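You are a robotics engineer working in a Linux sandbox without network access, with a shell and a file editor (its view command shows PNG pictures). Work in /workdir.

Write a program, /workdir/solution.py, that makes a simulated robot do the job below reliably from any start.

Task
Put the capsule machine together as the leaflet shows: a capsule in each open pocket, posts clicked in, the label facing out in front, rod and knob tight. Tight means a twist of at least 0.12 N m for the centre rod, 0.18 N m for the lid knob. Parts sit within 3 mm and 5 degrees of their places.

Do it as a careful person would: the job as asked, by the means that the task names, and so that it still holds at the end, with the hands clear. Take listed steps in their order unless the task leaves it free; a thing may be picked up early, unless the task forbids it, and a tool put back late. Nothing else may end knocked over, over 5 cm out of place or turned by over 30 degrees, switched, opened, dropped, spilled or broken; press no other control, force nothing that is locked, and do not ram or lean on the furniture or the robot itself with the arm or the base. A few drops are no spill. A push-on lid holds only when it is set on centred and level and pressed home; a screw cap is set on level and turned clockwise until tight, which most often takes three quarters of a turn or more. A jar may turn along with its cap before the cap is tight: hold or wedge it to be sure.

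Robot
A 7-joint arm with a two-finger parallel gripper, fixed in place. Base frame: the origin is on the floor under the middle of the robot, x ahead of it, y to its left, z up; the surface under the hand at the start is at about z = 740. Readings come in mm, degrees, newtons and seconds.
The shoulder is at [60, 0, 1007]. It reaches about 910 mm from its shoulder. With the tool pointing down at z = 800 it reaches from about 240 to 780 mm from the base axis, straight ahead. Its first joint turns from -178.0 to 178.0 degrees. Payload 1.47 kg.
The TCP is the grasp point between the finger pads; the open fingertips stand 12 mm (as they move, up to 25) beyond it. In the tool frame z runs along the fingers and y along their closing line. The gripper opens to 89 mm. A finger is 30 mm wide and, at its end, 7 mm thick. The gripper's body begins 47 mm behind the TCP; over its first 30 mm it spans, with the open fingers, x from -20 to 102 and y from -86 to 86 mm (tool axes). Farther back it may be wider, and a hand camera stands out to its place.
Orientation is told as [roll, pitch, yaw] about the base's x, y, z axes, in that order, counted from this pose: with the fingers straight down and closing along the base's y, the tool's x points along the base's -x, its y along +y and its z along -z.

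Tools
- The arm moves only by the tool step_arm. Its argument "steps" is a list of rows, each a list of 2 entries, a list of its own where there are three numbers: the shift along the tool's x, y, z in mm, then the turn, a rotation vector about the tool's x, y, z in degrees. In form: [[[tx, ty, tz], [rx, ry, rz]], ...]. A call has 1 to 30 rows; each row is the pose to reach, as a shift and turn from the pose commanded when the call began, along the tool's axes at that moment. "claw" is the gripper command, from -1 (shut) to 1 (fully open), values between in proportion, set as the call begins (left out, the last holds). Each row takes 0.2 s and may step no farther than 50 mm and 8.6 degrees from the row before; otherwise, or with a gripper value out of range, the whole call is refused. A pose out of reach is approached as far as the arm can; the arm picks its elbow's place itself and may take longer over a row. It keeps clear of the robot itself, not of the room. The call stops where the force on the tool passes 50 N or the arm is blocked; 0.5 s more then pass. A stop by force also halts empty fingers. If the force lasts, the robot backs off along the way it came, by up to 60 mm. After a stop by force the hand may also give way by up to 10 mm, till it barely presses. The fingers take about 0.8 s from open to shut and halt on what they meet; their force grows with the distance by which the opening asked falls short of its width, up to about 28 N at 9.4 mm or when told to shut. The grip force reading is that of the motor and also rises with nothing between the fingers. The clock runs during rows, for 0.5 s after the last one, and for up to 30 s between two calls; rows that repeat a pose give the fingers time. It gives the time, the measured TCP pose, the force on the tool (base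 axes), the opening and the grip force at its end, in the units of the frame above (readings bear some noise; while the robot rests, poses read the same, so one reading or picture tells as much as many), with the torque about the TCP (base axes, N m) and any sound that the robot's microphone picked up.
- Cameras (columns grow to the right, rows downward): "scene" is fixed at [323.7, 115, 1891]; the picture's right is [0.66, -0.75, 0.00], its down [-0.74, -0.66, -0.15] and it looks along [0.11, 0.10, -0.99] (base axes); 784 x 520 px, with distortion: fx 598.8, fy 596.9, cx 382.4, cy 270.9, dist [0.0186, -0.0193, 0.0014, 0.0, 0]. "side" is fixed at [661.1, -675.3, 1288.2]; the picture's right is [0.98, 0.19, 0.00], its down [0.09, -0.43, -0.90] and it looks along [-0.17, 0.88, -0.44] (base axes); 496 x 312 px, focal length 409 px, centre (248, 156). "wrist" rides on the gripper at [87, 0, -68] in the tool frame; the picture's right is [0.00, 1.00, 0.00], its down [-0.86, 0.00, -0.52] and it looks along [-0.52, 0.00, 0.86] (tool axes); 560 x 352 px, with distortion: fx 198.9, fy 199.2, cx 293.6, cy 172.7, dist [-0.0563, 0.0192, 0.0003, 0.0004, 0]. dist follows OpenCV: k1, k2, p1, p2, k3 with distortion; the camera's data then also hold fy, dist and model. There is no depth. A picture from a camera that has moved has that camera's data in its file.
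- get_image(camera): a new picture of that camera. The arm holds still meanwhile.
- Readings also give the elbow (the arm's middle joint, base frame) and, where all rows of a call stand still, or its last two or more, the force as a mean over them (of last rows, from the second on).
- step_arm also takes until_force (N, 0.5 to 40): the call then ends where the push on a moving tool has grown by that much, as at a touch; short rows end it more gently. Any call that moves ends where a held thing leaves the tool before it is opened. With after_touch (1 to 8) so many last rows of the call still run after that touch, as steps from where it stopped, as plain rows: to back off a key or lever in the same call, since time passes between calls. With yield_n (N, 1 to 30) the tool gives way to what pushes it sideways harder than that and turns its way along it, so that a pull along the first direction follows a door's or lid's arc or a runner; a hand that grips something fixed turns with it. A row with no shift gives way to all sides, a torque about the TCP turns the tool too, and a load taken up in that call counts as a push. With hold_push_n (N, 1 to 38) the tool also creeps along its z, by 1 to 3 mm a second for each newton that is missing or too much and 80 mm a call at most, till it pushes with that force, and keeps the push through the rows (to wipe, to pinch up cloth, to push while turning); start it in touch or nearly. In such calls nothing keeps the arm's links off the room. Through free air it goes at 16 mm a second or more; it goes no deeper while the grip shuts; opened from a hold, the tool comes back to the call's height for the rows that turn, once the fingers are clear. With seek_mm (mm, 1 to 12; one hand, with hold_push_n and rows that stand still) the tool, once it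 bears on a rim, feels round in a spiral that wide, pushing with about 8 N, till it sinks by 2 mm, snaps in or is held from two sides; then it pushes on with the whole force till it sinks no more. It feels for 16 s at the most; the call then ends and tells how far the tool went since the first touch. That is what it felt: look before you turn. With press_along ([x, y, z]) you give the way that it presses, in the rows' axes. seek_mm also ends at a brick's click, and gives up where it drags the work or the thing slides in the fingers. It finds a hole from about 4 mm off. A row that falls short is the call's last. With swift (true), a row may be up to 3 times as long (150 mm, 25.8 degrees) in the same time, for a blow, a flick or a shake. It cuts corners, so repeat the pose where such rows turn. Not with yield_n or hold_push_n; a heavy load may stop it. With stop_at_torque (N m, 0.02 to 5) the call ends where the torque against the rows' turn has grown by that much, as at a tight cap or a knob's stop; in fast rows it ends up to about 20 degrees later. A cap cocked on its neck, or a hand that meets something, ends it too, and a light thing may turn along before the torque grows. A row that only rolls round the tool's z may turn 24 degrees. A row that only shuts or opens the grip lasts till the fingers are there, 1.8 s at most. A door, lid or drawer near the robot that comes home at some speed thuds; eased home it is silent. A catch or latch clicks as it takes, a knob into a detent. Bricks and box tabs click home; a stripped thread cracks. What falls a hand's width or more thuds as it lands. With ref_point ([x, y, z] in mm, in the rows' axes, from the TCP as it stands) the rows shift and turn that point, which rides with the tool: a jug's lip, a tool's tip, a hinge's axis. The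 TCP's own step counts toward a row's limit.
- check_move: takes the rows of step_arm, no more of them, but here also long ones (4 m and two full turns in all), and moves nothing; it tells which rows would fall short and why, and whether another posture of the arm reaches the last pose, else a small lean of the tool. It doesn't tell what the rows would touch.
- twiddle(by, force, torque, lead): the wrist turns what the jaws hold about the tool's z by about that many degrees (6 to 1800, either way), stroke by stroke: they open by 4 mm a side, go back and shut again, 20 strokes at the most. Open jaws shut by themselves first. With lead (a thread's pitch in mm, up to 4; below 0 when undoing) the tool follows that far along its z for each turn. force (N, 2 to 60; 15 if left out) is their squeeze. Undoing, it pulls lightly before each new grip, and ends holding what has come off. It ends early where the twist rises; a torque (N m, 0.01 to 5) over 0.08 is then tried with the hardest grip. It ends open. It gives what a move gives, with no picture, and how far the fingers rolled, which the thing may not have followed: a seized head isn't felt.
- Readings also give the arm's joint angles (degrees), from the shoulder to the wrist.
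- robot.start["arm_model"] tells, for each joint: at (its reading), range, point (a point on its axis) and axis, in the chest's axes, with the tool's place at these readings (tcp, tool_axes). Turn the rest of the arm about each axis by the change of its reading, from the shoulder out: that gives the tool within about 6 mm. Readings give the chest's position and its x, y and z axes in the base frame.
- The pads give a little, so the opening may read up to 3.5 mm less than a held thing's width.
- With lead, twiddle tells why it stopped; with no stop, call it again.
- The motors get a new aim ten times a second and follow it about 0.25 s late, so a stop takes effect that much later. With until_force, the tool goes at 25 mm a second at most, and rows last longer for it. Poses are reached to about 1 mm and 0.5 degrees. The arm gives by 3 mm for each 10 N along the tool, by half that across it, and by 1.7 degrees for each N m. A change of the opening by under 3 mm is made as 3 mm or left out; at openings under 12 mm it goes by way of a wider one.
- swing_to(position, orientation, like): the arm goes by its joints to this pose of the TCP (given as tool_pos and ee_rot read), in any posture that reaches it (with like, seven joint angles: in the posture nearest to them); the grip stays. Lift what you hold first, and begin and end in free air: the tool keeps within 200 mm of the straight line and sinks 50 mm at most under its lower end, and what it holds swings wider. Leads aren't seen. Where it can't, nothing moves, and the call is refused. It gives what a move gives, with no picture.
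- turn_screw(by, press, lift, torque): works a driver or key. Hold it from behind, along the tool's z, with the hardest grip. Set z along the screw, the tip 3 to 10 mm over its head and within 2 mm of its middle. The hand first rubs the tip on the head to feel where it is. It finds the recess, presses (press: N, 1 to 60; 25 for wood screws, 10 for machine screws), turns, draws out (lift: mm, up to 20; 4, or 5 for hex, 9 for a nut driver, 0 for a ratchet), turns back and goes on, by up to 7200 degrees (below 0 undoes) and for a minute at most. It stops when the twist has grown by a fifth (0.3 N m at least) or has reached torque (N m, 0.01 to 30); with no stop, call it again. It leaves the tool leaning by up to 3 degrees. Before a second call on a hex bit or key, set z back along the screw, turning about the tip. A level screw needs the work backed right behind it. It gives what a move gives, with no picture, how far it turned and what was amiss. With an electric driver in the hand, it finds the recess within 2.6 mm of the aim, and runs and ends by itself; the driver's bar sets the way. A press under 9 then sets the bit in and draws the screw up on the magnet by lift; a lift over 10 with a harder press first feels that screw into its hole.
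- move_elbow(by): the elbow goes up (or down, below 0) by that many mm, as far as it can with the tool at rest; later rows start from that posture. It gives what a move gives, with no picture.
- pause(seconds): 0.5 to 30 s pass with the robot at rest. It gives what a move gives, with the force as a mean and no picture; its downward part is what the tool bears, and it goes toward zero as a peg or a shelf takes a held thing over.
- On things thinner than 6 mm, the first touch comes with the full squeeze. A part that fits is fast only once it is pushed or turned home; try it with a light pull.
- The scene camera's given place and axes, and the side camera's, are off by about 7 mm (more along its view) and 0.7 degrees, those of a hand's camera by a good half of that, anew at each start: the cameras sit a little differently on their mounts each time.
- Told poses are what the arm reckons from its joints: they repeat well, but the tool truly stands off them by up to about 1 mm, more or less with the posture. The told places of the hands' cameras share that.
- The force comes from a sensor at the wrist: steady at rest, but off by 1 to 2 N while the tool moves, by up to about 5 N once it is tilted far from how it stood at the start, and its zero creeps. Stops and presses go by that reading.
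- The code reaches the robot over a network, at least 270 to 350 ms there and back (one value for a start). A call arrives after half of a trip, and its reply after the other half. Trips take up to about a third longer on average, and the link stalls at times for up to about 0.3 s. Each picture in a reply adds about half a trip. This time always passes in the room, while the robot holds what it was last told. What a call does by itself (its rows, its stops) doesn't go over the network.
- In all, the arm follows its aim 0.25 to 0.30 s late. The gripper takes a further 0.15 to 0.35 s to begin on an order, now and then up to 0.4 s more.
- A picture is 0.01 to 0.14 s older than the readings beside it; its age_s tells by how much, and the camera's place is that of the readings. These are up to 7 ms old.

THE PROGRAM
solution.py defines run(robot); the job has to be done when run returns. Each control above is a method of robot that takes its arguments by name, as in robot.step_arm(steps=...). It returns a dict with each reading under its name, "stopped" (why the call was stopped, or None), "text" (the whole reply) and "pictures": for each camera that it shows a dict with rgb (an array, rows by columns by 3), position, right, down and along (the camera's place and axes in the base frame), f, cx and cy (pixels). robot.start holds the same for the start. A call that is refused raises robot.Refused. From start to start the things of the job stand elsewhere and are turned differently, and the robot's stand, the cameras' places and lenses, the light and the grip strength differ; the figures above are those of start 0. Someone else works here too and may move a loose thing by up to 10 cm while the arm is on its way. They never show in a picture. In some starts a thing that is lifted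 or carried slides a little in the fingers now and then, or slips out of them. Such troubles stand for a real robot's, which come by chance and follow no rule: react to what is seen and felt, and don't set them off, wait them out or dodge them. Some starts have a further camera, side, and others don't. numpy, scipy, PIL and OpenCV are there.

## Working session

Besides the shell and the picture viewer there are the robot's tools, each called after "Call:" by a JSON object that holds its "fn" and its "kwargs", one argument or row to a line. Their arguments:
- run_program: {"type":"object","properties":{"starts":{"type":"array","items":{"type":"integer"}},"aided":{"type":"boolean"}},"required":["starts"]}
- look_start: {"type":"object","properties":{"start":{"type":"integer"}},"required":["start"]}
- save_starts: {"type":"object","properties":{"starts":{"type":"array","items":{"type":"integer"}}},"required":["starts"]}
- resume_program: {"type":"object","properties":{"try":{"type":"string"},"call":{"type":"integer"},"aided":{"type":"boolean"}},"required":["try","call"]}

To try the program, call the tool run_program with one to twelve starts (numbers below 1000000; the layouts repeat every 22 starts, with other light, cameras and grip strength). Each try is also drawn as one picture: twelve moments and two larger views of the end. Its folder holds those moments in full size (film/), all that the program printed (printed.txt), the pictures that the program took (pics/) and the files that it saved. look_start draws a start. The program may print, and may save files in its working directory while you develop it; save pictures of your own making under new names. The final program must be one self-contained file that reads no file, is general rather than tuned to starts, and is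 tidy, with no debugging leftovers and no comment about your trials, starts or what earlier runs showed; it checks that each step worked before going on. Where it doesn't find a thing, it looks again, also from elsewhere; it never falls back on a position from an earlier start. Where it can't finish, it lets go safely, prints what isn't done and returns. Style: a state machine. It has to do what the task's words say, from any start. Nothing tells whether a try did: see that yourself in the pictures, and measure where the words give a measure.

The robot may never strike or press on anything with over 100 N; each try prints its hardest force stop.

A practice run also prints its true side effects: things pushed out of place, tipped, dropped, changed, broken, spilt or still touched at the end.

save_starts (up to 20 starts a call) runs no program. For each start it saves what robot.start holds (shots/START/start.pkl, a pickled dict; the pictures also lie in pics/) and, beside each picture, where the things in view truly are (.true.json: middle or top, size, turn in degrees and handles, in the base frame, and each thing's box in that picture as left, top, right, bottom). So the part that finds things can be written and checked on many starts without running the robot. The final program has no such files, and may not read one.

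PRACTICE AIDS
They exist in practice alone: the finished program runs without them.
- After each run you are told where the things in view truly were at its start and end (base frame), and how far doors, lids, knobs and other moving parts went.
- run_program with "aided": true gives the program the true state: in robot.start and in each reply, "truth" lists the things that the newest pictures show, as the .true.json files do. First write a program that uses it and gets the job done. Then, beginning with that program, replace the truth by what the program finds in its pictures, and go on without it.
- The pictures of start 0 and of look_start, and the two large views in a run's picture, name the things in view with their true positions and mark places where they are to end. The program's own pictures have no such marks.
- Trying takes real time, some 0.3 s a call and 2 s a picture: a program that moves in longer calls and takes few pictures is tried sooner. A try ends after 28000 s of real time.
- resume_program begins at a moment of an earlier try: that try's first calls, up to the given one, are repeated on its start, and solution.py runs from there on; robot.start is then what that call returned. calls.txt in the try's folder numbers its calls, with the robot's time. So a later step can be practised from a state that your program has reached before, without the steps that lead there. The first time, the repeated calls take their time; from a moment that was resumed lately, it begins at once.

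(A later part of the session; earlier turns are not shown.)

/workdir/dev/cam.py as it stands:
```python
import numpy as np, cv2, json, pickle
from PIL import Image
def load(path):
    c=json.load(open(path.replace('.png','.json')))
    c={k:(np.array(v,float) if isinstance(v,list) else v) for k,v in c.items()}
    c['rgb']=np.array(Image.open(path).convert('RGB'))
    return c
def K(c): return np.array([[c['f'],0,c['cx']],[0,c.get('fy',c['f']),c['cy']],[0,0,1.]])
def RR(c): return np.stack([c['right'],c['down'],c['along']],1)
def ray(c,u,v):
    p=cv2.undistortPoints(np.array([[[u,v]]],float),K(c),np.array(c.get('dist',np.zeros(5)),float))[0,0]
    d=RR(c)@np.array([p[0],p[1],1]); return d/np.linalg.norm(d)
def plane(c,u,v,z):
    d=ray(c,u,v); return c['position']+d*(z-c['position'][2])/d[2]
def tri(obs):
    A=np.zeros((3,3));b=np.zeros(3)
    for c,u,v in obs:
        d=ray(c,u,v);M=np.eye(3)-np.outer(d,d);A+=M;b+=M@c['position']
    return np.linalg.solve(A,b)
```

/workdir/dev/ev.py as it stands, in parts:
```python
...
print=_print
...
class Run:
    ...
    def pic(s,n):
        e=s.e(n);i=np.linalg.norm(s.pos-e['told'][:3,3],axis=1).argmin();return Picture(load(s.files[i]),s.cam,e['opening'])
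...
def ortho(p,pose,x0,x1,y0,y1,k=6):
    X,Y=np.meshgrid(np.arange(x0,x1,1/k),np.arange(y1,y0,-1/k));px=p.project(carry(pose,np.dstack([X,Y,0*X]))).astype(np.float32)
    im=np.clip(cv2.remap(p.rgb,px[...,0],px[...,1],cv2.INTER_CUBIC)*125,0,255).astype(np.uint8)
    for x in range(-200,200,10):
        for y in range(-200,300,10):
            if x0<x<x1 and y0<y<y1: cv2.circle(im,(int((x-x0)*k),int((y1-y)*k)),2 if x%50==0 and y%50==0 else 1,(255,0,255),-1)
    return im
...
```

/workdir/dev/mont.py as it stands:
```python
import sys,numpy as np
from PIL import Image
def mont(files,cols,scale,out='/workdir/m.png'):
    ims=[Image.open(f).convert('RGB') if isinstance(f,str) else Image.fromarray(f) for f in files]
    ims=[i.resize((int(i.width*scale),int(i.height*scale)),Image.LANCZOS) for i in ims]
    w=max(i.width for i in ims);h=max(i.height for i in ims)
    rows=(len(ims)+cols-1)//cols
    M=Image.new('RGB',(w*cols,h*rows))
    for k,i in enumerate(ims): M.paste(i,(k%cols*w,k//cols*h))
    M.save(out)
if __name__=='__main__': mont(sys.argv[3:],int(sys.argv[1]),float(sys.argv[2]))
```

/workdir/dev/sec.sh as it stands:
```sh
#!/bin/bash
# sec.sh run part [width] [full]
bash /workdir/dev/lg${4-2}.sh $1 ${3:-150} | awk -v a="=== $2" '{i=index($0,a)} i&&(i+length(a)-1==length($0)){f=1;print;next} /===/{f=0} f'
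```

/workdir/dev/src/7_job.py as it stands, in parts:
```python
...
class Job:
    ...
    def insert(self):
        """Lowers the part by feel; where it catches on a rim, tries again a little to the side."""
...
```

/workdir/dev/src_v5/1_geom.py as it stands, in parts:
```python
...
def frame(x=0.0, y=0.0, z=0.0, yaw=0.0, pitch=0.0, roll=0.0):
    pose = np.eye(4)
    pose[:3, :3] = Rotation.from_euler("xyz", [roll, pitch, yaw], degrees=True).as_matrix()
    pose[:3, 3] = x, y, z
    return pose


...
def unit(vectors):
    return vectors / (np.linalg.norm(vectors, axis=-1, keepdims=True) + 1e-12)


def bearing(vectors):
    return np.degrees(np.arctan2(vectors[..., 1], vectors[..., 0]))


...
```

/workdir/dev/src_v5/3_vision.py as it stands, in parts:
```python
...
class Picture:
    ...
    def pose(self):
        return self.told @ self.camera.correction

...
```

View /workdir/m.png

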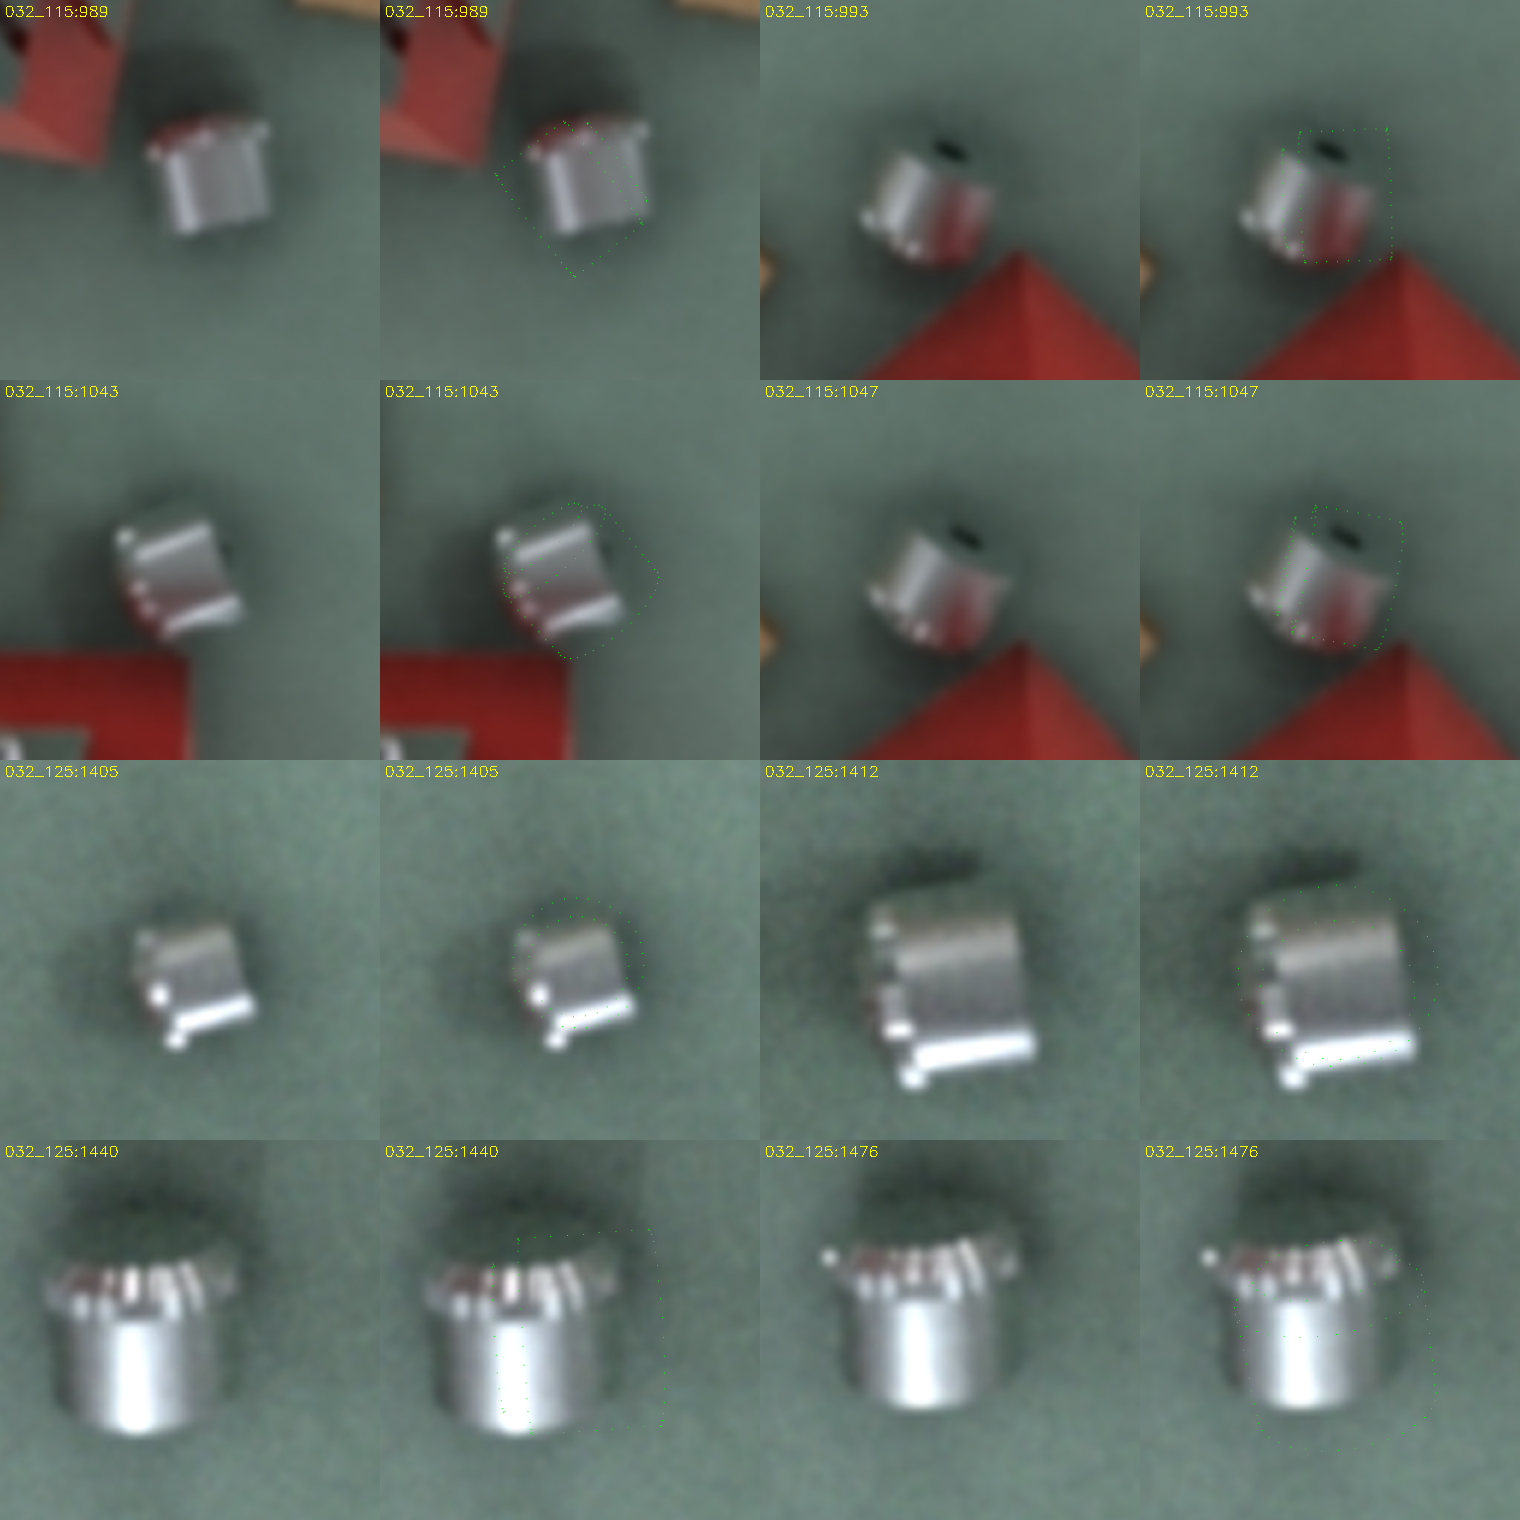

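```bash
cd /workdir && cat dev/src/3_vision.py
```

```text
# ---------------------------------------------------------------- pictures

TABLE_TINT = np.array([0.83, 1.0, 0.93], np.float32)
DIRECTIONS = 8


class Camera:
    """Holds the correction between a camera's told place and its true one."""

    def __init__(self, mount=None):
        self.mount = mount
        self.correction = np.eye(4)


class Picture:
    def __init__(self, data, camera, opening=None):
        self.camera, self.opening = camera, opening
        self.told = np.eye(4)
        self.told[:3] = np.c_[data["right"], data["down"], data["along"], data["position"]]
        self.focal = np.array([data["f"], data.get("fy", data["f"])], float)
        self.centre = np.array([data["cx"], data["cy"]], float) - 0.5
        self.dist = np.array(data.get("dist", np.zeros(5)), float)
        rgb = cv2.GaussianBlur(np.asarray(data["rgb"], np.float32), (0, 0), 0.6)
        green = (rgb[..., 1] > 1.08 * rgb[..., 0] + 2) & (rgb[..., 1] > 0.97 * rgb[..., 2])
        table = np.median(rgb[green], axis=0) if green.mean() > 0.02 else 120 * TABLE_TINT
        self.rgb = rgb * (TABLE_TINT / table).astype(np.float32)    # the table's green becomes 1

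    @property
    def pose(self):
        return self.told @ self.camera.correction

    @property
    def tool(self):
        return self.told @ inverse(self.camera.mount)

    def pixels(self, points):
        """Where points in the camera's frame show."""
        depth = np.maximum(points[..., 2], 5)
        x, y = np.clip(points[..., 0] / depth, -3, 3), np.clip(points[..., 1] / depth, -3, 3)
        k1, k2, p1, p2, _ = self.dist
        r = x * x + y * y
        grow = 1 + r * (k1 + r * k2)
        return np.stack([x * grow + 2 * p1 * x * y + p2 * (r + 2 * x * x),
                         y * grow + 2 * p2 * x * y + p1 * (r + 2 * y * y)], -1) * self.focal + self.centre

    def project(self, points):
        return self.pixels(carry(inverse(self.pose), points))

    def on_level(self, pixels, z):
        """The points at height z that show at these pixels."""
        flat = (np.reshape(pixels, (-1, 1, 2)) - self.centre) / self.focal
        flat = cv2.undistortPoints(flat, np.eye(3), self.dist)[:, 0]
        rays = np.c_[flat, np.ones(len(flat))] @ self.pose[:3, :3].T
        eye = self.pose[:3, 3]
        return eye + rays * ((z - eye[2]) / np.minimum(rays[:, 2:], -1e-3))

    @cached_property
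    def clear(self):
        """1 where the picture is not hidden by the hand."""
        mask = np.zeros(self.rgb.shape[:2], np.uint8)
        mask[4:-4, 4:-4] = 1
        if self.opening is not None:
            mask[-28:] = 0
            to_camera = inverse(self.camera.mount @ self.camera.correction)
            cube = np.array(list(itertools.product((-1, 1), repeat=3)))
            for solid in np.array(fingers(self.opening)):
                corners = self.pixels(carry(to_camera, solid[:3] + cube * (solid[3:6] + 0.8)))
                cv2.fillConvexPoly(mask, cv2.convexHull(np.round(corners).astype(np.int32)), 0)
        return mask

    @cached_property
    def colours(self):
        hue, sat, value = cv2.split(cv2.cvtColor(cv2.GaussianBlur(self.rgb, (0, 0), 0.7), cv2.COLOR_RGB2HSV))
        green = (hue > 100) & (hue < 190) & (sat > 0.09)
        masks = {
            "green": green & (sat < 0.4) & (value > 0.3),
            "red": ((hue < 14) | (hue > 345)) & (sat > 0.42),
            "pink": (hue > 295) & (hue < 352) & (sat > 0.14) & (sat < 0.62) & (value > 0.6),
            "wood": (hue > 20) & (hue < 50) & (sat > 0.2) & (sat < 0.66),
            "orange": (hue > 8) & (hue < 34) & (sat > 0.55),
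            "yellow": (hue > 40) & (hue < 64) & (sat > 0.55),
            "straw": (hue > 47) & (hue < 80) & (sat > 0.22) & (sat <= 0.55),
            "blue": (hue > 200) & (hue < 245) & (sat > 0.35) & (value > 0.3),
            "black": (value < 0.28) | ((value < 0.7) & (sat < 0.3) & ~green),
            "pale": (sat < 0.14) & (value > 0.65) & ~green,
        }
        return {name: mask.astype(np.uint8) for name, mask in masks.items()}

    @cached_property
    def edge_maps(self):
        """Edge strength from 0 to 1, one map for each direction of the edge's normal."""
        gx, gy = (cv2.Sobel(self.rgb, cv2.CV_32F, *order, scale=1 / 8) for order in ((1, 0), (0, 1)))
        total = np.sqrt((gx * gx + gy * gy).sum(2)) + 1e-6
        maps = []
        for k in range(DIRECTIONS):
            nx, ny, _ = heading(180 * k / DIRECTIONS).astype(np.float32)
            share = np.linalg.norm(gx * nx + gy * ny, axis=2) / total
            maps.append(share ** 8 * total ** 2 / (total ** 2 + 0.06 ** 2))
        return np.array(maps)

    def lookup(self, image, pixels, *layer):
        height, width = self.clear.shape
        u = np.clip(pixels[..., 0] + 0.5, 0, width - 1).astype(int)
        v = np.clip(pixels[..., 1] + 0.5, 0, height - 1).astype(int)
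        return image[(*layer, v, u)]

    def blobs(self, colour, z, smallest, largest):
        """Middles, at height z, of the patches of a colour whose area in mm^2 is within bounds."""
        mask = cv2.morphologyEx(self.colours[colour] & self.clear, cv2.MORPH_OPEN, np.ones((3, 3)))
        count, _, stats, middles = cv2.connectedComponentsWithStats(mask)
        found = []
        for i in range(1, count):
            a, b, c = self.on_level(middles[i] + [[0, 0], [1, 0], [0, 1]], z)
            if smallest < stats[i, cv2.CC_STAT_AREA] * abs(np.cross(b - a, c - a)[2]) < largest:
                found.append(a)
        return found

    def nearest_edges(self, pixels, normals, reach):
        """Offset along each normal to the most likely edge, and that edge's strength."""
        offsets = np.arange(-reach - 1, reach + 1.01, 0.25)
        probes = (pixels[:, None] + offsets[:, None] * normals[:, None]).astype(np.float32)
        profile = cv2.remap(self.rgb, probes[..., 0], probes[..., 1], cv2.INTER_CUBIC)
        slope = np.linalg.norm(profile[:, 4:] - profile[:, :-4], axis=2)
        before, middle, after = slope[:, :-2], slope[:, 1:-1], slope[:, 2:]
        offsets = offsets[3:-3]
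        peaks = middle * ((middle >= before) & (middle > after))
        best = (peaks * np.exp(-(offsets / reach) ** 2)).argmax(1)
        at = np.arange(len(best)), best
        bend = np.minimum(before[at] - 2 * middle[at] + after[at], -1e-9)
        return offsets[best] + np.clip(0.125 * (before[at] - after[at]) / bend, -0.2, 0.2), peaks[at]


# ---------------------------------------------------------------- model fitting

WEAKEST_EDGE = 0.035
TIPPED = 15.0


def distance_to(points, things, limit=100.0):
    """Distance, up to a limit, from each point to the nearest of things, given as (shape, pose)."""
    nearest = np.full(points.shape[:-1], float(limit))
    for shape, pose in things:
        away = points - carry(pose, shape.middle)
        close = np.einsum("...i,...i", away, away) < (shape.radius + np.maximum(nearest, 0)) ** 2
        if close.any():
            nearest[close] = np.minimum(nearest[close], shape.distance(carry(inverse(pose), points[close])))
    return nearest


def in_sight(points, eye, things):
    seen = np.ones(len(points), bool)
    for shape, pose in things:
        back = inverse(pose)
        seen &= ~shape.hides(carry(back, points), carry(back, eye))
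    return seen


def facing(edges, eye):
    """Which edge samples count for an eye, given in the shape's frame."""
    view = eye - edges[:, :3]
    return edges[:, 7] * view[..., 2] * (view[..., 0] * edges[:, 4] - view[..., 1] * edges[:, 3]) <= 0


def thinned(rows, limit):
    return rows[np.linspace(0, len(rows) - 1, min(limit, len(rows))).astype(int)]


def visible_edges(picture, shape, pose, others=(), every=False):
    """Points and directions, in the shape's frame, of the edge samples that face the camera."""
    eye = carry(inverse(pose), picture.pose[:3, 3])
    edges = shape.all_edges if every or tilt_of(pose) > TIPPED else shape.edges
    edges = edges[facing(edges, eye)]
    points = edges[:, :3] + edges[:, 6:7] * unit(np.cross(edges[:, 3:6], edges[:, :3] - eye))
    seen = in_sight(carry(pose, points), picture.pose[:3, 3], [(shape, pose), *others])
    return points[seen], edges[seen, 3:6]


def outline_in(picture, to_camera, points, directions):
    """Pixels and normals of edge samples."""
    pixels = picture.pixels(carry(to_camera, points))
    along = unit(picture.pixels(carry(to_camera, points + 0.1 * directions)) - pixels)
    return pixels, along[:, ::-1] * [-1, 1]


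def fit_edges(views, to_cameras, spread, reaches):
    """Finds the values that lay the edge samples of views on the pictures' edges.

    views lists (picture, points, directions); to_cameras(values) gives for each view the pose of
    its samples in the camera; spread tells how far from zero each value is expected to be.
    Returns the values and the share of samples that lie on an edge."""
    spread = np.array(spread, float)
    free = np.flatnonzero(spread)
    values, support = np.zeros(len(spread)), 0.0
    for reach in reaches:
        poses = to_cameras(values)
        nudged = [to_cameras(values + 0.01 * np.eye(len(values))[i]) for i in free]
        slopes, misses, strengths = [], [], []
        for k, (picture, points, directions) in enumerate(views):
            pixels, normals = outline_in(picture, poses[k], points, directions)
            shown = picture.lookup(picture.clear, pixels) > 0
            if not shown.any():
                continue
            points, pixels, normals = points[shown], pixels[shown], normals[shown]
            miss, strength = picture.nearest_edges(pixels, normals, reach)
            moves = [((picture.pixels(carry(n[k], points)) - pixels) * normals).sum(1) for n in nudged]
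            slopes.append(np.transpose(moves) / 0.01)
            misses.append(miss)
            strengths.append(strength)
        if sum(map(len, misses)) < 8:
            return values, 0.0
        slope, miss, strength = np.vstack(slopes), np.concatenate(misses), np.concatenate(strengths)
        trust = np.clip(strength / WEAKEST_EDGE - 0.7, 0, 2)
        step = np.zeros(len(free))
        for scale in (reach, reach / 2, reach / 4, reach / 4):
            weight = trust / (1 + ((miss - slope @ step) / scale) ** 2)
            stiffness = slope.T @ (slope * weight[:, None]) + np.diag(spread[free] ** -2)
            step = np.linalg.solve(stiffness, slope.T @ (weight * miss) - values[free] / spread[free] ** 2)
        values[free] += step
        support = np.mean((abs(miss - slope @ step) < 0.7) & (strength > WEAKEST_EDGE))
    return values, support


def refine(pictures, shape, pose, spread=(5, 5, 0, 0, 0, 5), others=(), axes=None, reaches=(3, 2, 1.5, 1.2)):
    """Fits a thing's pose, letting it shift along and turn about axes (the base's if left out)."""
    if axes is None:
        axes = frame(*carry(pose, [0, 0, shape.middle[2]]))
    views = [(p, *visible_edges(p, shape, pose, others)) for p in pictures]
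    cameras, rest = [inverse(p.pose) @ axes for p in pictures], inverse(axes) @ pose
    values, support = fit_edges(views, lambda v: [c @ twist(v) @ rest for c in cameras], spread, reaches)
    return axes @ twist(values) @ rest, support


def colour_worth(pictures, shape, pose, others=()):
    """How well a thing's painted points show their colour, up to 1."""
    hits = []
    for picture, (colour, points) in itertools.product(pictures, shape.paints.items()):
        points = carry(pose, points)
        pixels = picture.project(points[in_sight(points, picture.pose[:3, 3], others)])
        hits.extend(picture.lookup(picture.colours[colour], pixels[picture.lookup(picture.clear, pixels) > 0]))
    return min(1.0, 0.15 + (np.mean(hits) if len(hits) > 6 else not shape.paints))


def search(picture, shape, poses, span, keep=3, plane=np.eye(3)[:2]):
    """Slides each pose by up to span within plane and returns those that match the picture best."""
    middle = carry(poses[0], [0, 0, shape.height])
    scale = np.linalg.norm(picture.project(middle + plane) - picture.project(middle), axis=1).max()
    count = int(np.clip(span * scale / 1.5, 1, 10))
    steps = np.linspace(-span, span, 2 * count + 1)
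    shifts = np.array(list(itertools.product(steps, steps))) @ plane
    moves = (shifts @ picture.pose[:3, :3])[:, None].astype(np.float32)

    def score(image, points, *layer):
        pixels = picture.pixels(points.astype(np.float32) + moves)
        shown = picture.lookup(picture.clear, pixels) > 0
        return np.where(shown, picture.lookup(image, pixels, *layer), 0.3).mean(1)

    ranked = []
    for pose in poses:
        to_camera = inverse(picture.pose) @ pose
        points, directions = (thinned(rows, 100) for rows in visible_edges(picture, shape, pose))
        if len(points) < 6:
            continue
        normals = outline_in(picture, to_camera, points, directions)[1]
        layer = np.round(np.arctan2(normals[:, 1], normals[:, 0]) / np.pi * DIRECTIONS).astype(int)
        total = score(picture.edge_maps, carry(to_camera, points), layer % DIRECTIONS)
        for colour, painted in shape.paints.items():
            total += 0.6 * score(picture.colours[colour], carry(to_camera, painted))
        ranked.append((total.max(), shifted(pose, shifts[total.argmax()])))
    ranked.sort(key=lambda entry: -entry[0])
    return [pose for _, pose in ranked[:keep]]


def locate(pictures, shape, poses, span, spread=(5, 5, 0, 0, 0, 5), others=(), keep=3):
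    """The best fit near any of poses, searched in the first picture, and its quality from 0 to 1."""
    best = poses[0], 0.0
    for start in search(pictures[0], shape, poses, span, keep):
        pose, quality = refine(pictures, shape, start, spread, others)
        quality *= colour_worth(pictures, shape, pose, others)
        if quality > best[1]:
            best = pose, quality
    return best


def all_turns(shape, point, z=TABLE):
    """Upright poses at a point that cover every way a thing can be turned."""
    step = np.clip(500 / shape.radius, 3, 10)
    turns = np.arange(0, 360 / shape.symmetry, step) if shape.symmetry else [0]
    return [frame(point[0], point[1], z, turn) for turn in turns]


def by_view(pictures, point):
    """The pictures that show a point, those that look straightest down on it first."""
    around = np.asarray(point) + [[x, y, 0] for x, y in [(0, 0), *oblong(25, 25)]]

    def badness(picture):
        hidden = 1 - picture.lookup(picture.clear, picture.project(around)).mean()
        return hidden + unit(point - picture.pose[:3, 3])[2]
    return sorted((p for p in pictures if badness(p) < 0), key=badness)


def calibrate(pictures, body):
    """Fits the hand camera's correction along with the body's pose; returns that pose and the support."""
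    camera = pictures[0].camera
    for reaches in ((12, 9, 6, 4), (3, 2, 1.5, 1.2, 1.2)):
        views = [(p, *visible_edges(p, BODY, body)) for p in pictures]
        cameras = [inverse(p.pose) @ body for p in pictures]
        values, support = fit_edges(views, lambda v: [inverse(twist(v)) @ c @ twist(v[6:]) for c in cameras],
                                    (4, 4, 4, 0.4, 0.4, 0.4, 8, 8, 0, 0, 0, 3), reaches)
        camera.correction, body = camera.correction @ twist(values), body @ twist(values[6:])
        for picture in pictures:
            vars(picture).pop("clear", None)
    return body, support




def fit_in_hand(picture, shape, held, pinch, doubt, may_sink):
    """A held part's pose in the tool's frame.

    One view tells little along its line of sight. So a move between the pads is believed only
    where it fits clearly better than none, and a slide downward most readily."""
    gripped, axes = picture.tool @ held, picture.tool @ pinch
    axes = axes @ frame(pitch=np.degrees(np.arctan2(axes[2, 0], axes[2, 2])))
    is_broad = shape in (MECHANISM, DECK, WHEEL, BRUSH, LID)
    crosswise = abs(shape.all_edges[:, 3:6] @ held[1, :3]) > 0.5
    drawn = shape if is_broad else shape.drawn_as(shape.all_edges[crosswise & (shape.all_edges[:, 6] == 0)])

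    def fit(start, across, down, swing, cost):
        spread = (across, 0.5, down, 0.2, swing, 0.2 * bool(shape.symmetry))
        pose, quality = refine([picture], drawn, start, spread, axes=axes, reaches=(2, 1.5, 1.2))
        change = inverse(axes) @ pose @ inverse(gripped) @ axes
        cost += abs(np.r_[change[[0, 2], 3], turn_of(change)[1]]) @ [0.02, 0.004, 0.008]
        return pose, quality - doubt * cost

    pose, worth = fit(gripped, 1, 0.5, 0.7, 0) if is_broad else fit(gripped, 0.3, 0.3, 0.1, 0)
    swung = [axes @ frame(pitch=pitch) @ inverse(axes) @ gripped for pitch in range(-30, 31)]
    fits = [fit(start, 0.3 + across, 2 if may_sink else 0.5, swing, 0.03 + 0.12 * max(across, swing))
            for across, (starts, swing) in itertools.product((0, 1), (([gripped], 0.1), (swung, 1)))
            for start in search(picture, drawn, starts, 12, 4, (axes[:3, [0, 2]] * [across, may_sink]).T)]
    slid, slid_worth = max(fits, key=lambda entry: entry[1], default=(pose, 0))
    log(f"inhand q {worth:.2f} {show(inverse(axes) @ pose @ inverse(gripped) @ axes)} slid q {slid_worth:.2f} {show(inverse(axes) @ slid @ inverse(gripped) @ axes)} w {picture.opening}", [picture], [(shape, pose), (shape, slid)])  #D
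    if shape is not PANE and slid_worth > max(worth, 0.45):
        return inverse(picture.tool) @ slid
    return inverse(picture.tool) @ pose if is_broad and worth > 0.55 else held
```

```bash
cd /workdir && bash dev/sec.sh 032_start125 "lid knob" 150 | head -70; grep -l "lid knob: it slipped" runs/*/printed.txt; echo; grep -l "centre rod: it slipped" runs/*/printed.txt
```

```text
1306@3258 === lid knob
1312@3269 tip q .70 [-.5 .3 -.6 / 0 0 0]
1312@3269 plan grip [-.2 0 30 / 0 -5 0] pinch [ 1. 16.] 
1315@3283 close q .79 change [-.2 .2 0 / 0 0 0] at [594.1 99.3 740 / 0 0 165]
1321@3298 FORCED rise
1321@3298 grip w 27.9 F [.1, .1, -.9] miss [.4 .4 .2]
1322@3300 lifted F [.1, .7, -1.6]
1323@3301 DROP up 150 side 0
1324@3303   ! step_arm heard: thud
lid knob: it slipped out of the fingers
1334@3318 machine q .63 [.4 .1 0 / 0 0 -.2]
1346@3346 search .46 .56 .73 [745.8 728 754 / -90 90 -155.2]
1354@3372 confirm .35 [745.6 716.4 754 / 90 -90 14]
lid knob: what looked like it is something else
1360@3385 machine q .58 [.2 -.1 0 / 0 0 -.3]
1370@3418 search .48 .54 .61 [731.7 365.7 750.6 / 58.1 -4.5 147.3]
1380@3461 confirm .48 [727.6 366.3 754 / -36.4 90 0]
lid knob: what looked like it is something else
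1386@3473 machine q .61 [.2 .1 0 / 0 0 -.3]
1397@3498 search .45 .55 .44 [598.2 26 749.6 / -34.1 -2 56.8]
1409@3538 confirm .60 [591.4 31.2 740 / 0 0 0]
1409@3538 plan grip [0 0 28.8 / 0 0 0] pinch [ . 16.] 
1412@3552 close q .54 change [.8 -1 0 / 0 0 0] at [590.6 32.2 740 / 0 0 180]
lid knob: the fingers shut to 22 mm instead of 28 mm
1426@3576 machine q .63 [.2 .1 0 / 0 0 -.3]
1436@3602 search .44 .56 .58 [591.5 19.9 754.3 / 96.4 35.2 -179.8]
1436@3602 confirm .54 [601 30.9 752.6 / 180 89.3 -2.7]
1436@3602 plan grip [18.8 0 24 / 0 90 0] pinch [-9. 19.] 
1444@3650 close q .58 change [1.4 -1.8 -6.1 / 3.8 .7 0] at [607 28.9 754 / -90 -90 91.2]
1444@3650 plan grip [18.8 0 24 / 0 90 0] pinch [-9. 19.] 
lid knob: the fingers shut to 22 mm instead of 28 mm
1459@3693 machine q .58 [0 -.1 0 / 0 0 -.2]
1470@3715 search .55 .55 .54 [602.1 26.9 754 / 90 -75 -89]
1470@3715 confirm .58 [593.3 15.4 760.1 / 180 82.7 -89.4]
1470@3715 plan grip [18.8 0 24 / 0 90 0] pinch [-9. 19.] 
1476@3756 close q .49 change [-6.1 2.4 -2.8 / 7.5 5.5 .7] at [594.2 11.7 754 / -90 -74.3 6.4]
1476@3756 plan grip [18.8 0 24 / 0 90 0] pinch [-9. 19.] 
1480@3770 grip w 27.9 F [-.3, .6, -.1] miss [-.   .1  . ]
1481@3771 lifted F [-.1, .3, -1]
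1485@3782 inhand q .42 [-.3 -.2 .3 / 0 0 0] slid q .54 [0 -.3 7.9 / 0 0 0] w 27.9
1487@3789 sunk [.2 -.4 4.7 / 0 0 -.2] F [2.6, 1.9, -1.8]
1491@3794 placed q .96 [.2 .2 4.4 / 0 0 0]
1496@3809 top 4 F [-.6, .7, .2] lean 0
1503@3884 twiddle 988.5 fingers rolled: 900 | strokes: 7
1504@3912   ! twiddle fingers rolled: 190 | strokes: 4 | stopped: the twist at the wrist rose to the torque asked for
1504@3912 twiddle 987.6 fingers rolled: 190 | strokes: 4 | stopped: the twist at the wrist rose to the torque asked for
1511@3925 top .3 F [-.6, .2, .6] lean 0
1522@3944 torques [0, .28, .24, .26, .25] zero -.02 -.02 -> .28
lid knob: tight at .28 N m
The capsule machine is assembled.
END calls 1525 clock 3950 cpu 592
runs/020_start36/printed.txt
runs/030_start41/printed.txt
runs/032_start115/printed.txt
runs/032_start121/printed.txt
runs/032_start124/printed.txt
runs/032_start125/printed.txt

runs/030_start36/printed.txt
runs/032_start113/printed.txt
runs/032_start116/printed.txt
runs/032_start125/printed.txt
```

```bash
cd /workdir && for s in 030_start41 032_start121 032_start124; do echo == $s; bash dev/sec.sh $s "lid knob" 120 | grep -E "DROP|confirm|close|tight|SKIP|grip w|lid knob:" | head -24; done
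cat > dev/k1.py <<'E'
import sys;sys.path.insert(0,'/workdir/dev')
from ev import *
ims=[]
for s in ['032_start109','032_start112','032_start114','032_start118','032_start125','032_start115']:
    r=Run(s)
    es=[e for e in r.ev if e['part']=='lid knob' and e['tag']=='close']
    if not es: continue
    e=es[0];p=r.pic(e['n']);pose=e['fits'][0][1]
    eye=p.pose[:3,3]
    # plane through the axis, facing the camera
    F=frame(*pose[:3,3],bearing(pose[:3,3]-eye)-90,0,90)
    ims.append(ortho(p,F,-22,22,-28,46,8));print(s,np.degrees(np.arcsin(unit(eye-pose[:3,3])[2])))
cv2.imwrite('m.png',np.hstack(ims[:4])[...,::-1])
E
python3 dev/k1.py
```

```text
== 030_start41
755@1784 close q .84 change [.2 .8 0 / 0 0 0] at [622.5 21.1 740 / 0 0 -180]
759@1792 grip w 27.2 F [-.1, 0, 1.4] miss [-.3 -.1 -.3]
lid knob: it slipped out of the fingers
784@1851 confirm .38 [522.8 679.7 757.1 / 11.8 -44.9 -177]
lid knob: what looked like it is something else
805@1905 confirm .52 [641.6 293 751.7 / 82.4 -45.6 69.1]
lid knob: what looked like it is something else
827@1962 confirm .37 [672.1 270 759.3 / 46.6 58.4 -161.1]
lid knob: what looked like it is something else
851@2024 confirm .41 [643.5 290.7 764 / -133.5 13.5 -125.1]
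lid knob: what looked like it is something else
871@2073 confirm .00 False
lid knob: what looked like it is something else
892@2124 confirm .43 [559.1 627.6 753 / -30.5 33.8 -2.1]
lid knob: what looked like it is something else
911@2171 confirm .00 False
lid knob: what looked like it is something else
931@2223 confirm .00 False
lid knob: what looked like it is something else
lid knob: it does not show anywhere
966@2321 confirm .36 [647.3 288.9 764.2 / 172.1 17.3 174.3]
lid knob: what looked like it is something else
966@2321 SKIPPED lid knob
== 032_start121
1097@2814 close q .85 change [-.2 -.1 0 / 0 0 0] at [587.5 35.6 740 / 0 0 -179.9]
1101@2822 grip w 27.3 F [-.7, -.1, -.9] miss [ .2 -.1  .6]
1103@2826 DROP up 150 side 0
lid knob: it slipped out of the fingers
1122@2860 confirm .64 [587.7 36 740 / 0 0 0]
1124@2885 close q .92 change [.2 .2 0 / 0 0 0] at [587.5 35.8 740 / 0 0 -180]
1128@2893 grip w 27.5 F [-.9, -.2, -.8] miss [-.   .3 -.1]
lid knob: it does not screw down
1166@2984 confirm .77 [549.5 322.5 963.7 / -1.1 -1.1 83.6]
1170@3002 close q .89 change [-.7 .7 0 / 1.3 .8 0] at [550.5 322.4 963.8 / 1.4 2.4 -141.4]
1174@3010 grip w 27.5 F [-1.1, .2, -.7] miss [-.3  .4  .1]
lid knob: tight at .28 N m
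== 032_start124
1205@2686 close q .87 change [.7 -.3 0 / 0 0 0] at [301.9 -448.5 740 / 0 0 120]
1209@2695 grip w 27.9 F [.7, .7, 1] miss [-.   .3  . ]
1212@2701 DROP up 276 side 174
lid knob: it slipped out of the fingers
1230@2731 confirm .85 [415.8 -318.3 945.2 / -.5 -.1 -29.7]
1234@2754 close q .79 change [-1.1 -1.5 .4 / -4.3 3.1 -.2] at [417.6 -318 945.6 / -3.9 3.3 135.1]
1238@2766 grip w 27.9 F [.4, 1, 1.5] miss [.3 .  .6]
lid knob: tight at .39 N mTraceback (most recent call last):
  File "/workdir/dev/k1.py", line 5, in <module>
    r=Run(s)
  File "/workdir/dev/ev.py", line 11, in __init__
    s.d=glob.glob(f'/workdir/runs/{name}' if '_' in name else f'/workdir/runs/{name}_*')[0];s.ev=pickle.load(open(s.d+'/ev.pkl','rb'))
        ~~~~~~~~~~~~~~~~~~~~~~~~~~~~~~~~~~~~~~~~~~~~~~~~~~~~~~~~~~~~~~~~~~~~~~~~~~~~~~~~^^^
IndexError: list index out of range
```

View /workdir/m.png

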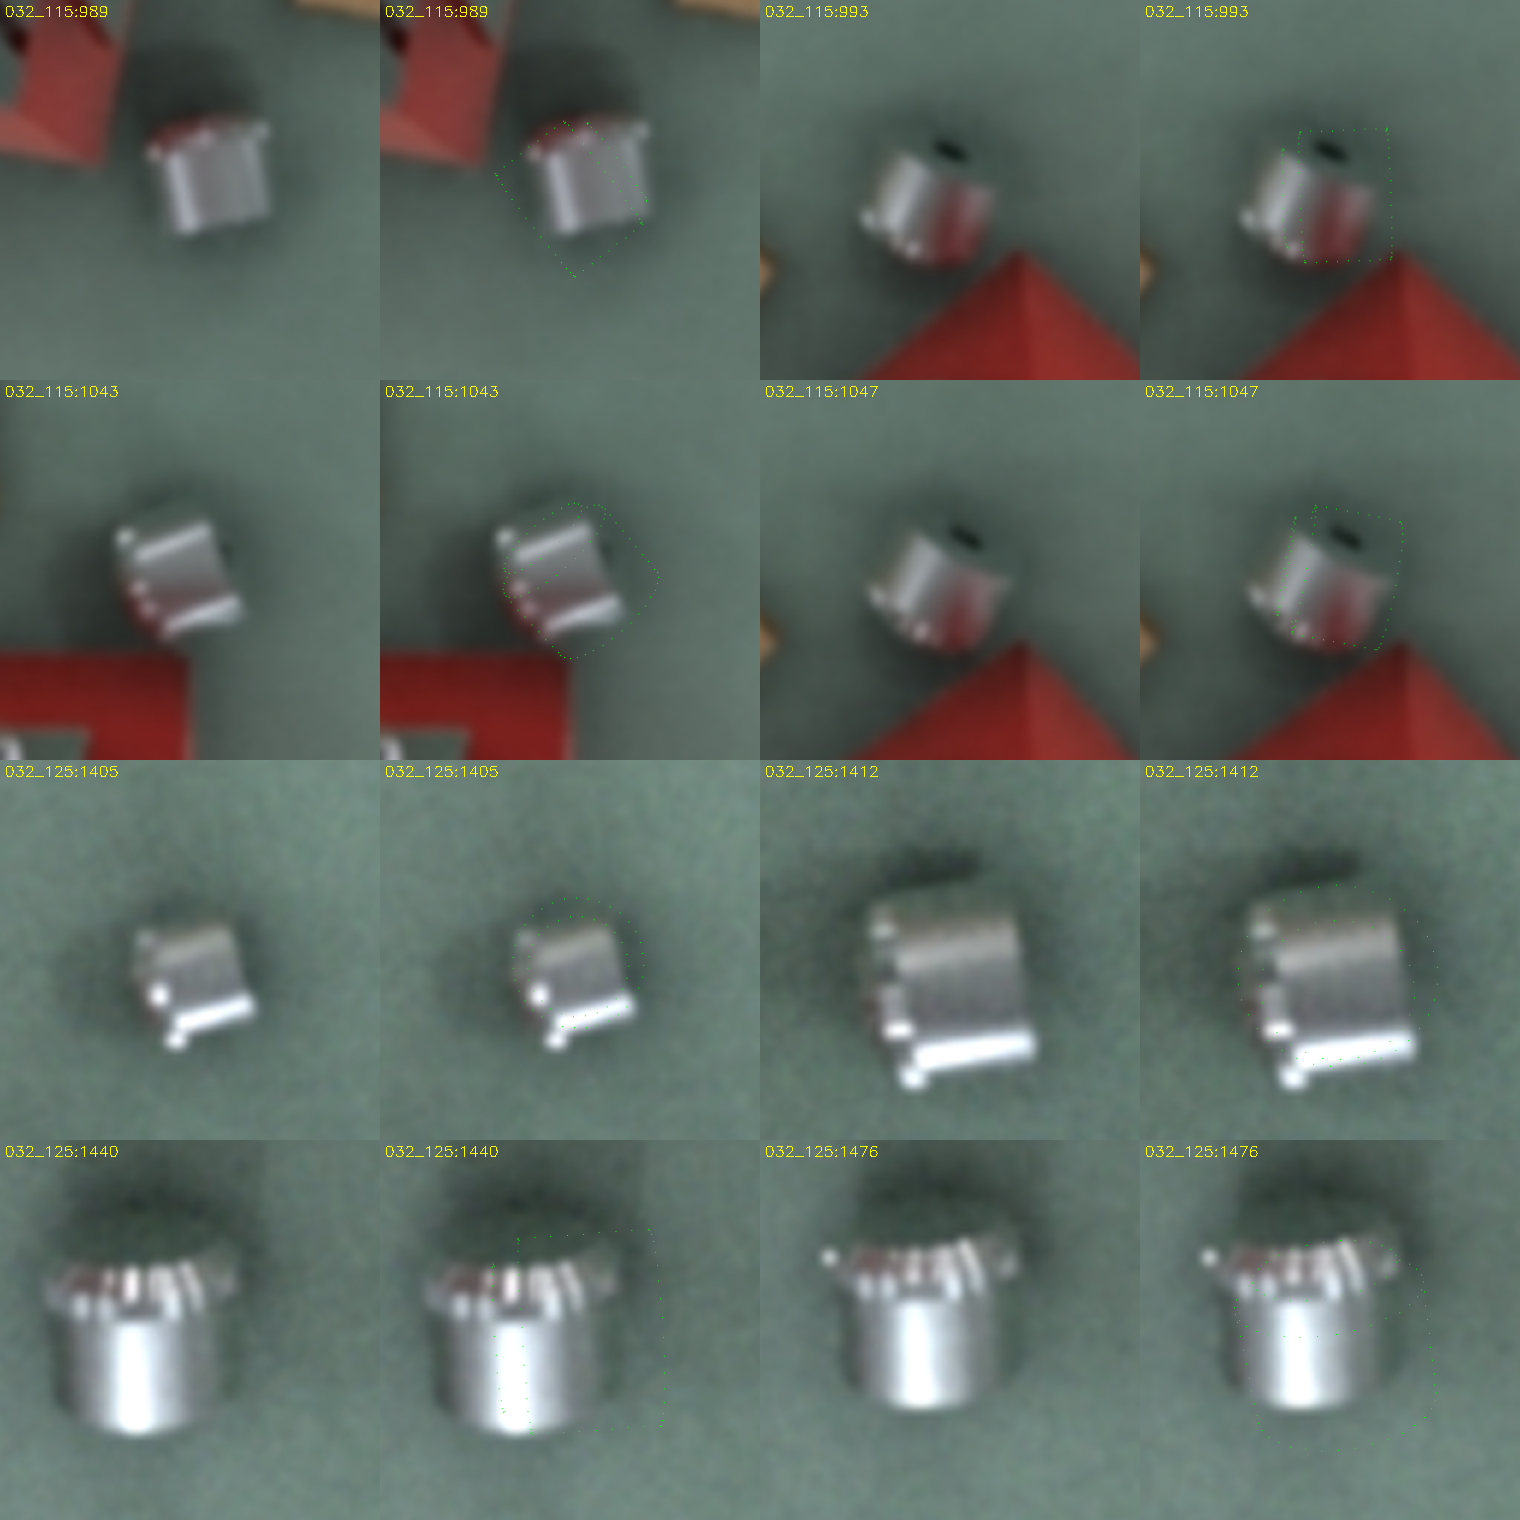

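```bash
cd /workdir && ls runs | grep 032 | tr '\n' ' '; sed -i "s/'032_start109',/'032_start121',/" dev/k1.py && python3 dev/k1.py
```

```text
032_start112 032_start113 032_start114 032_start115 032_start116 032_start117 032_start118 032_start119 032_start120 032_start121 032_start124 032_start125 032_start121 67.24821732568383
032_start125 61.911339610308346
032_start115 66.35411652505438
```

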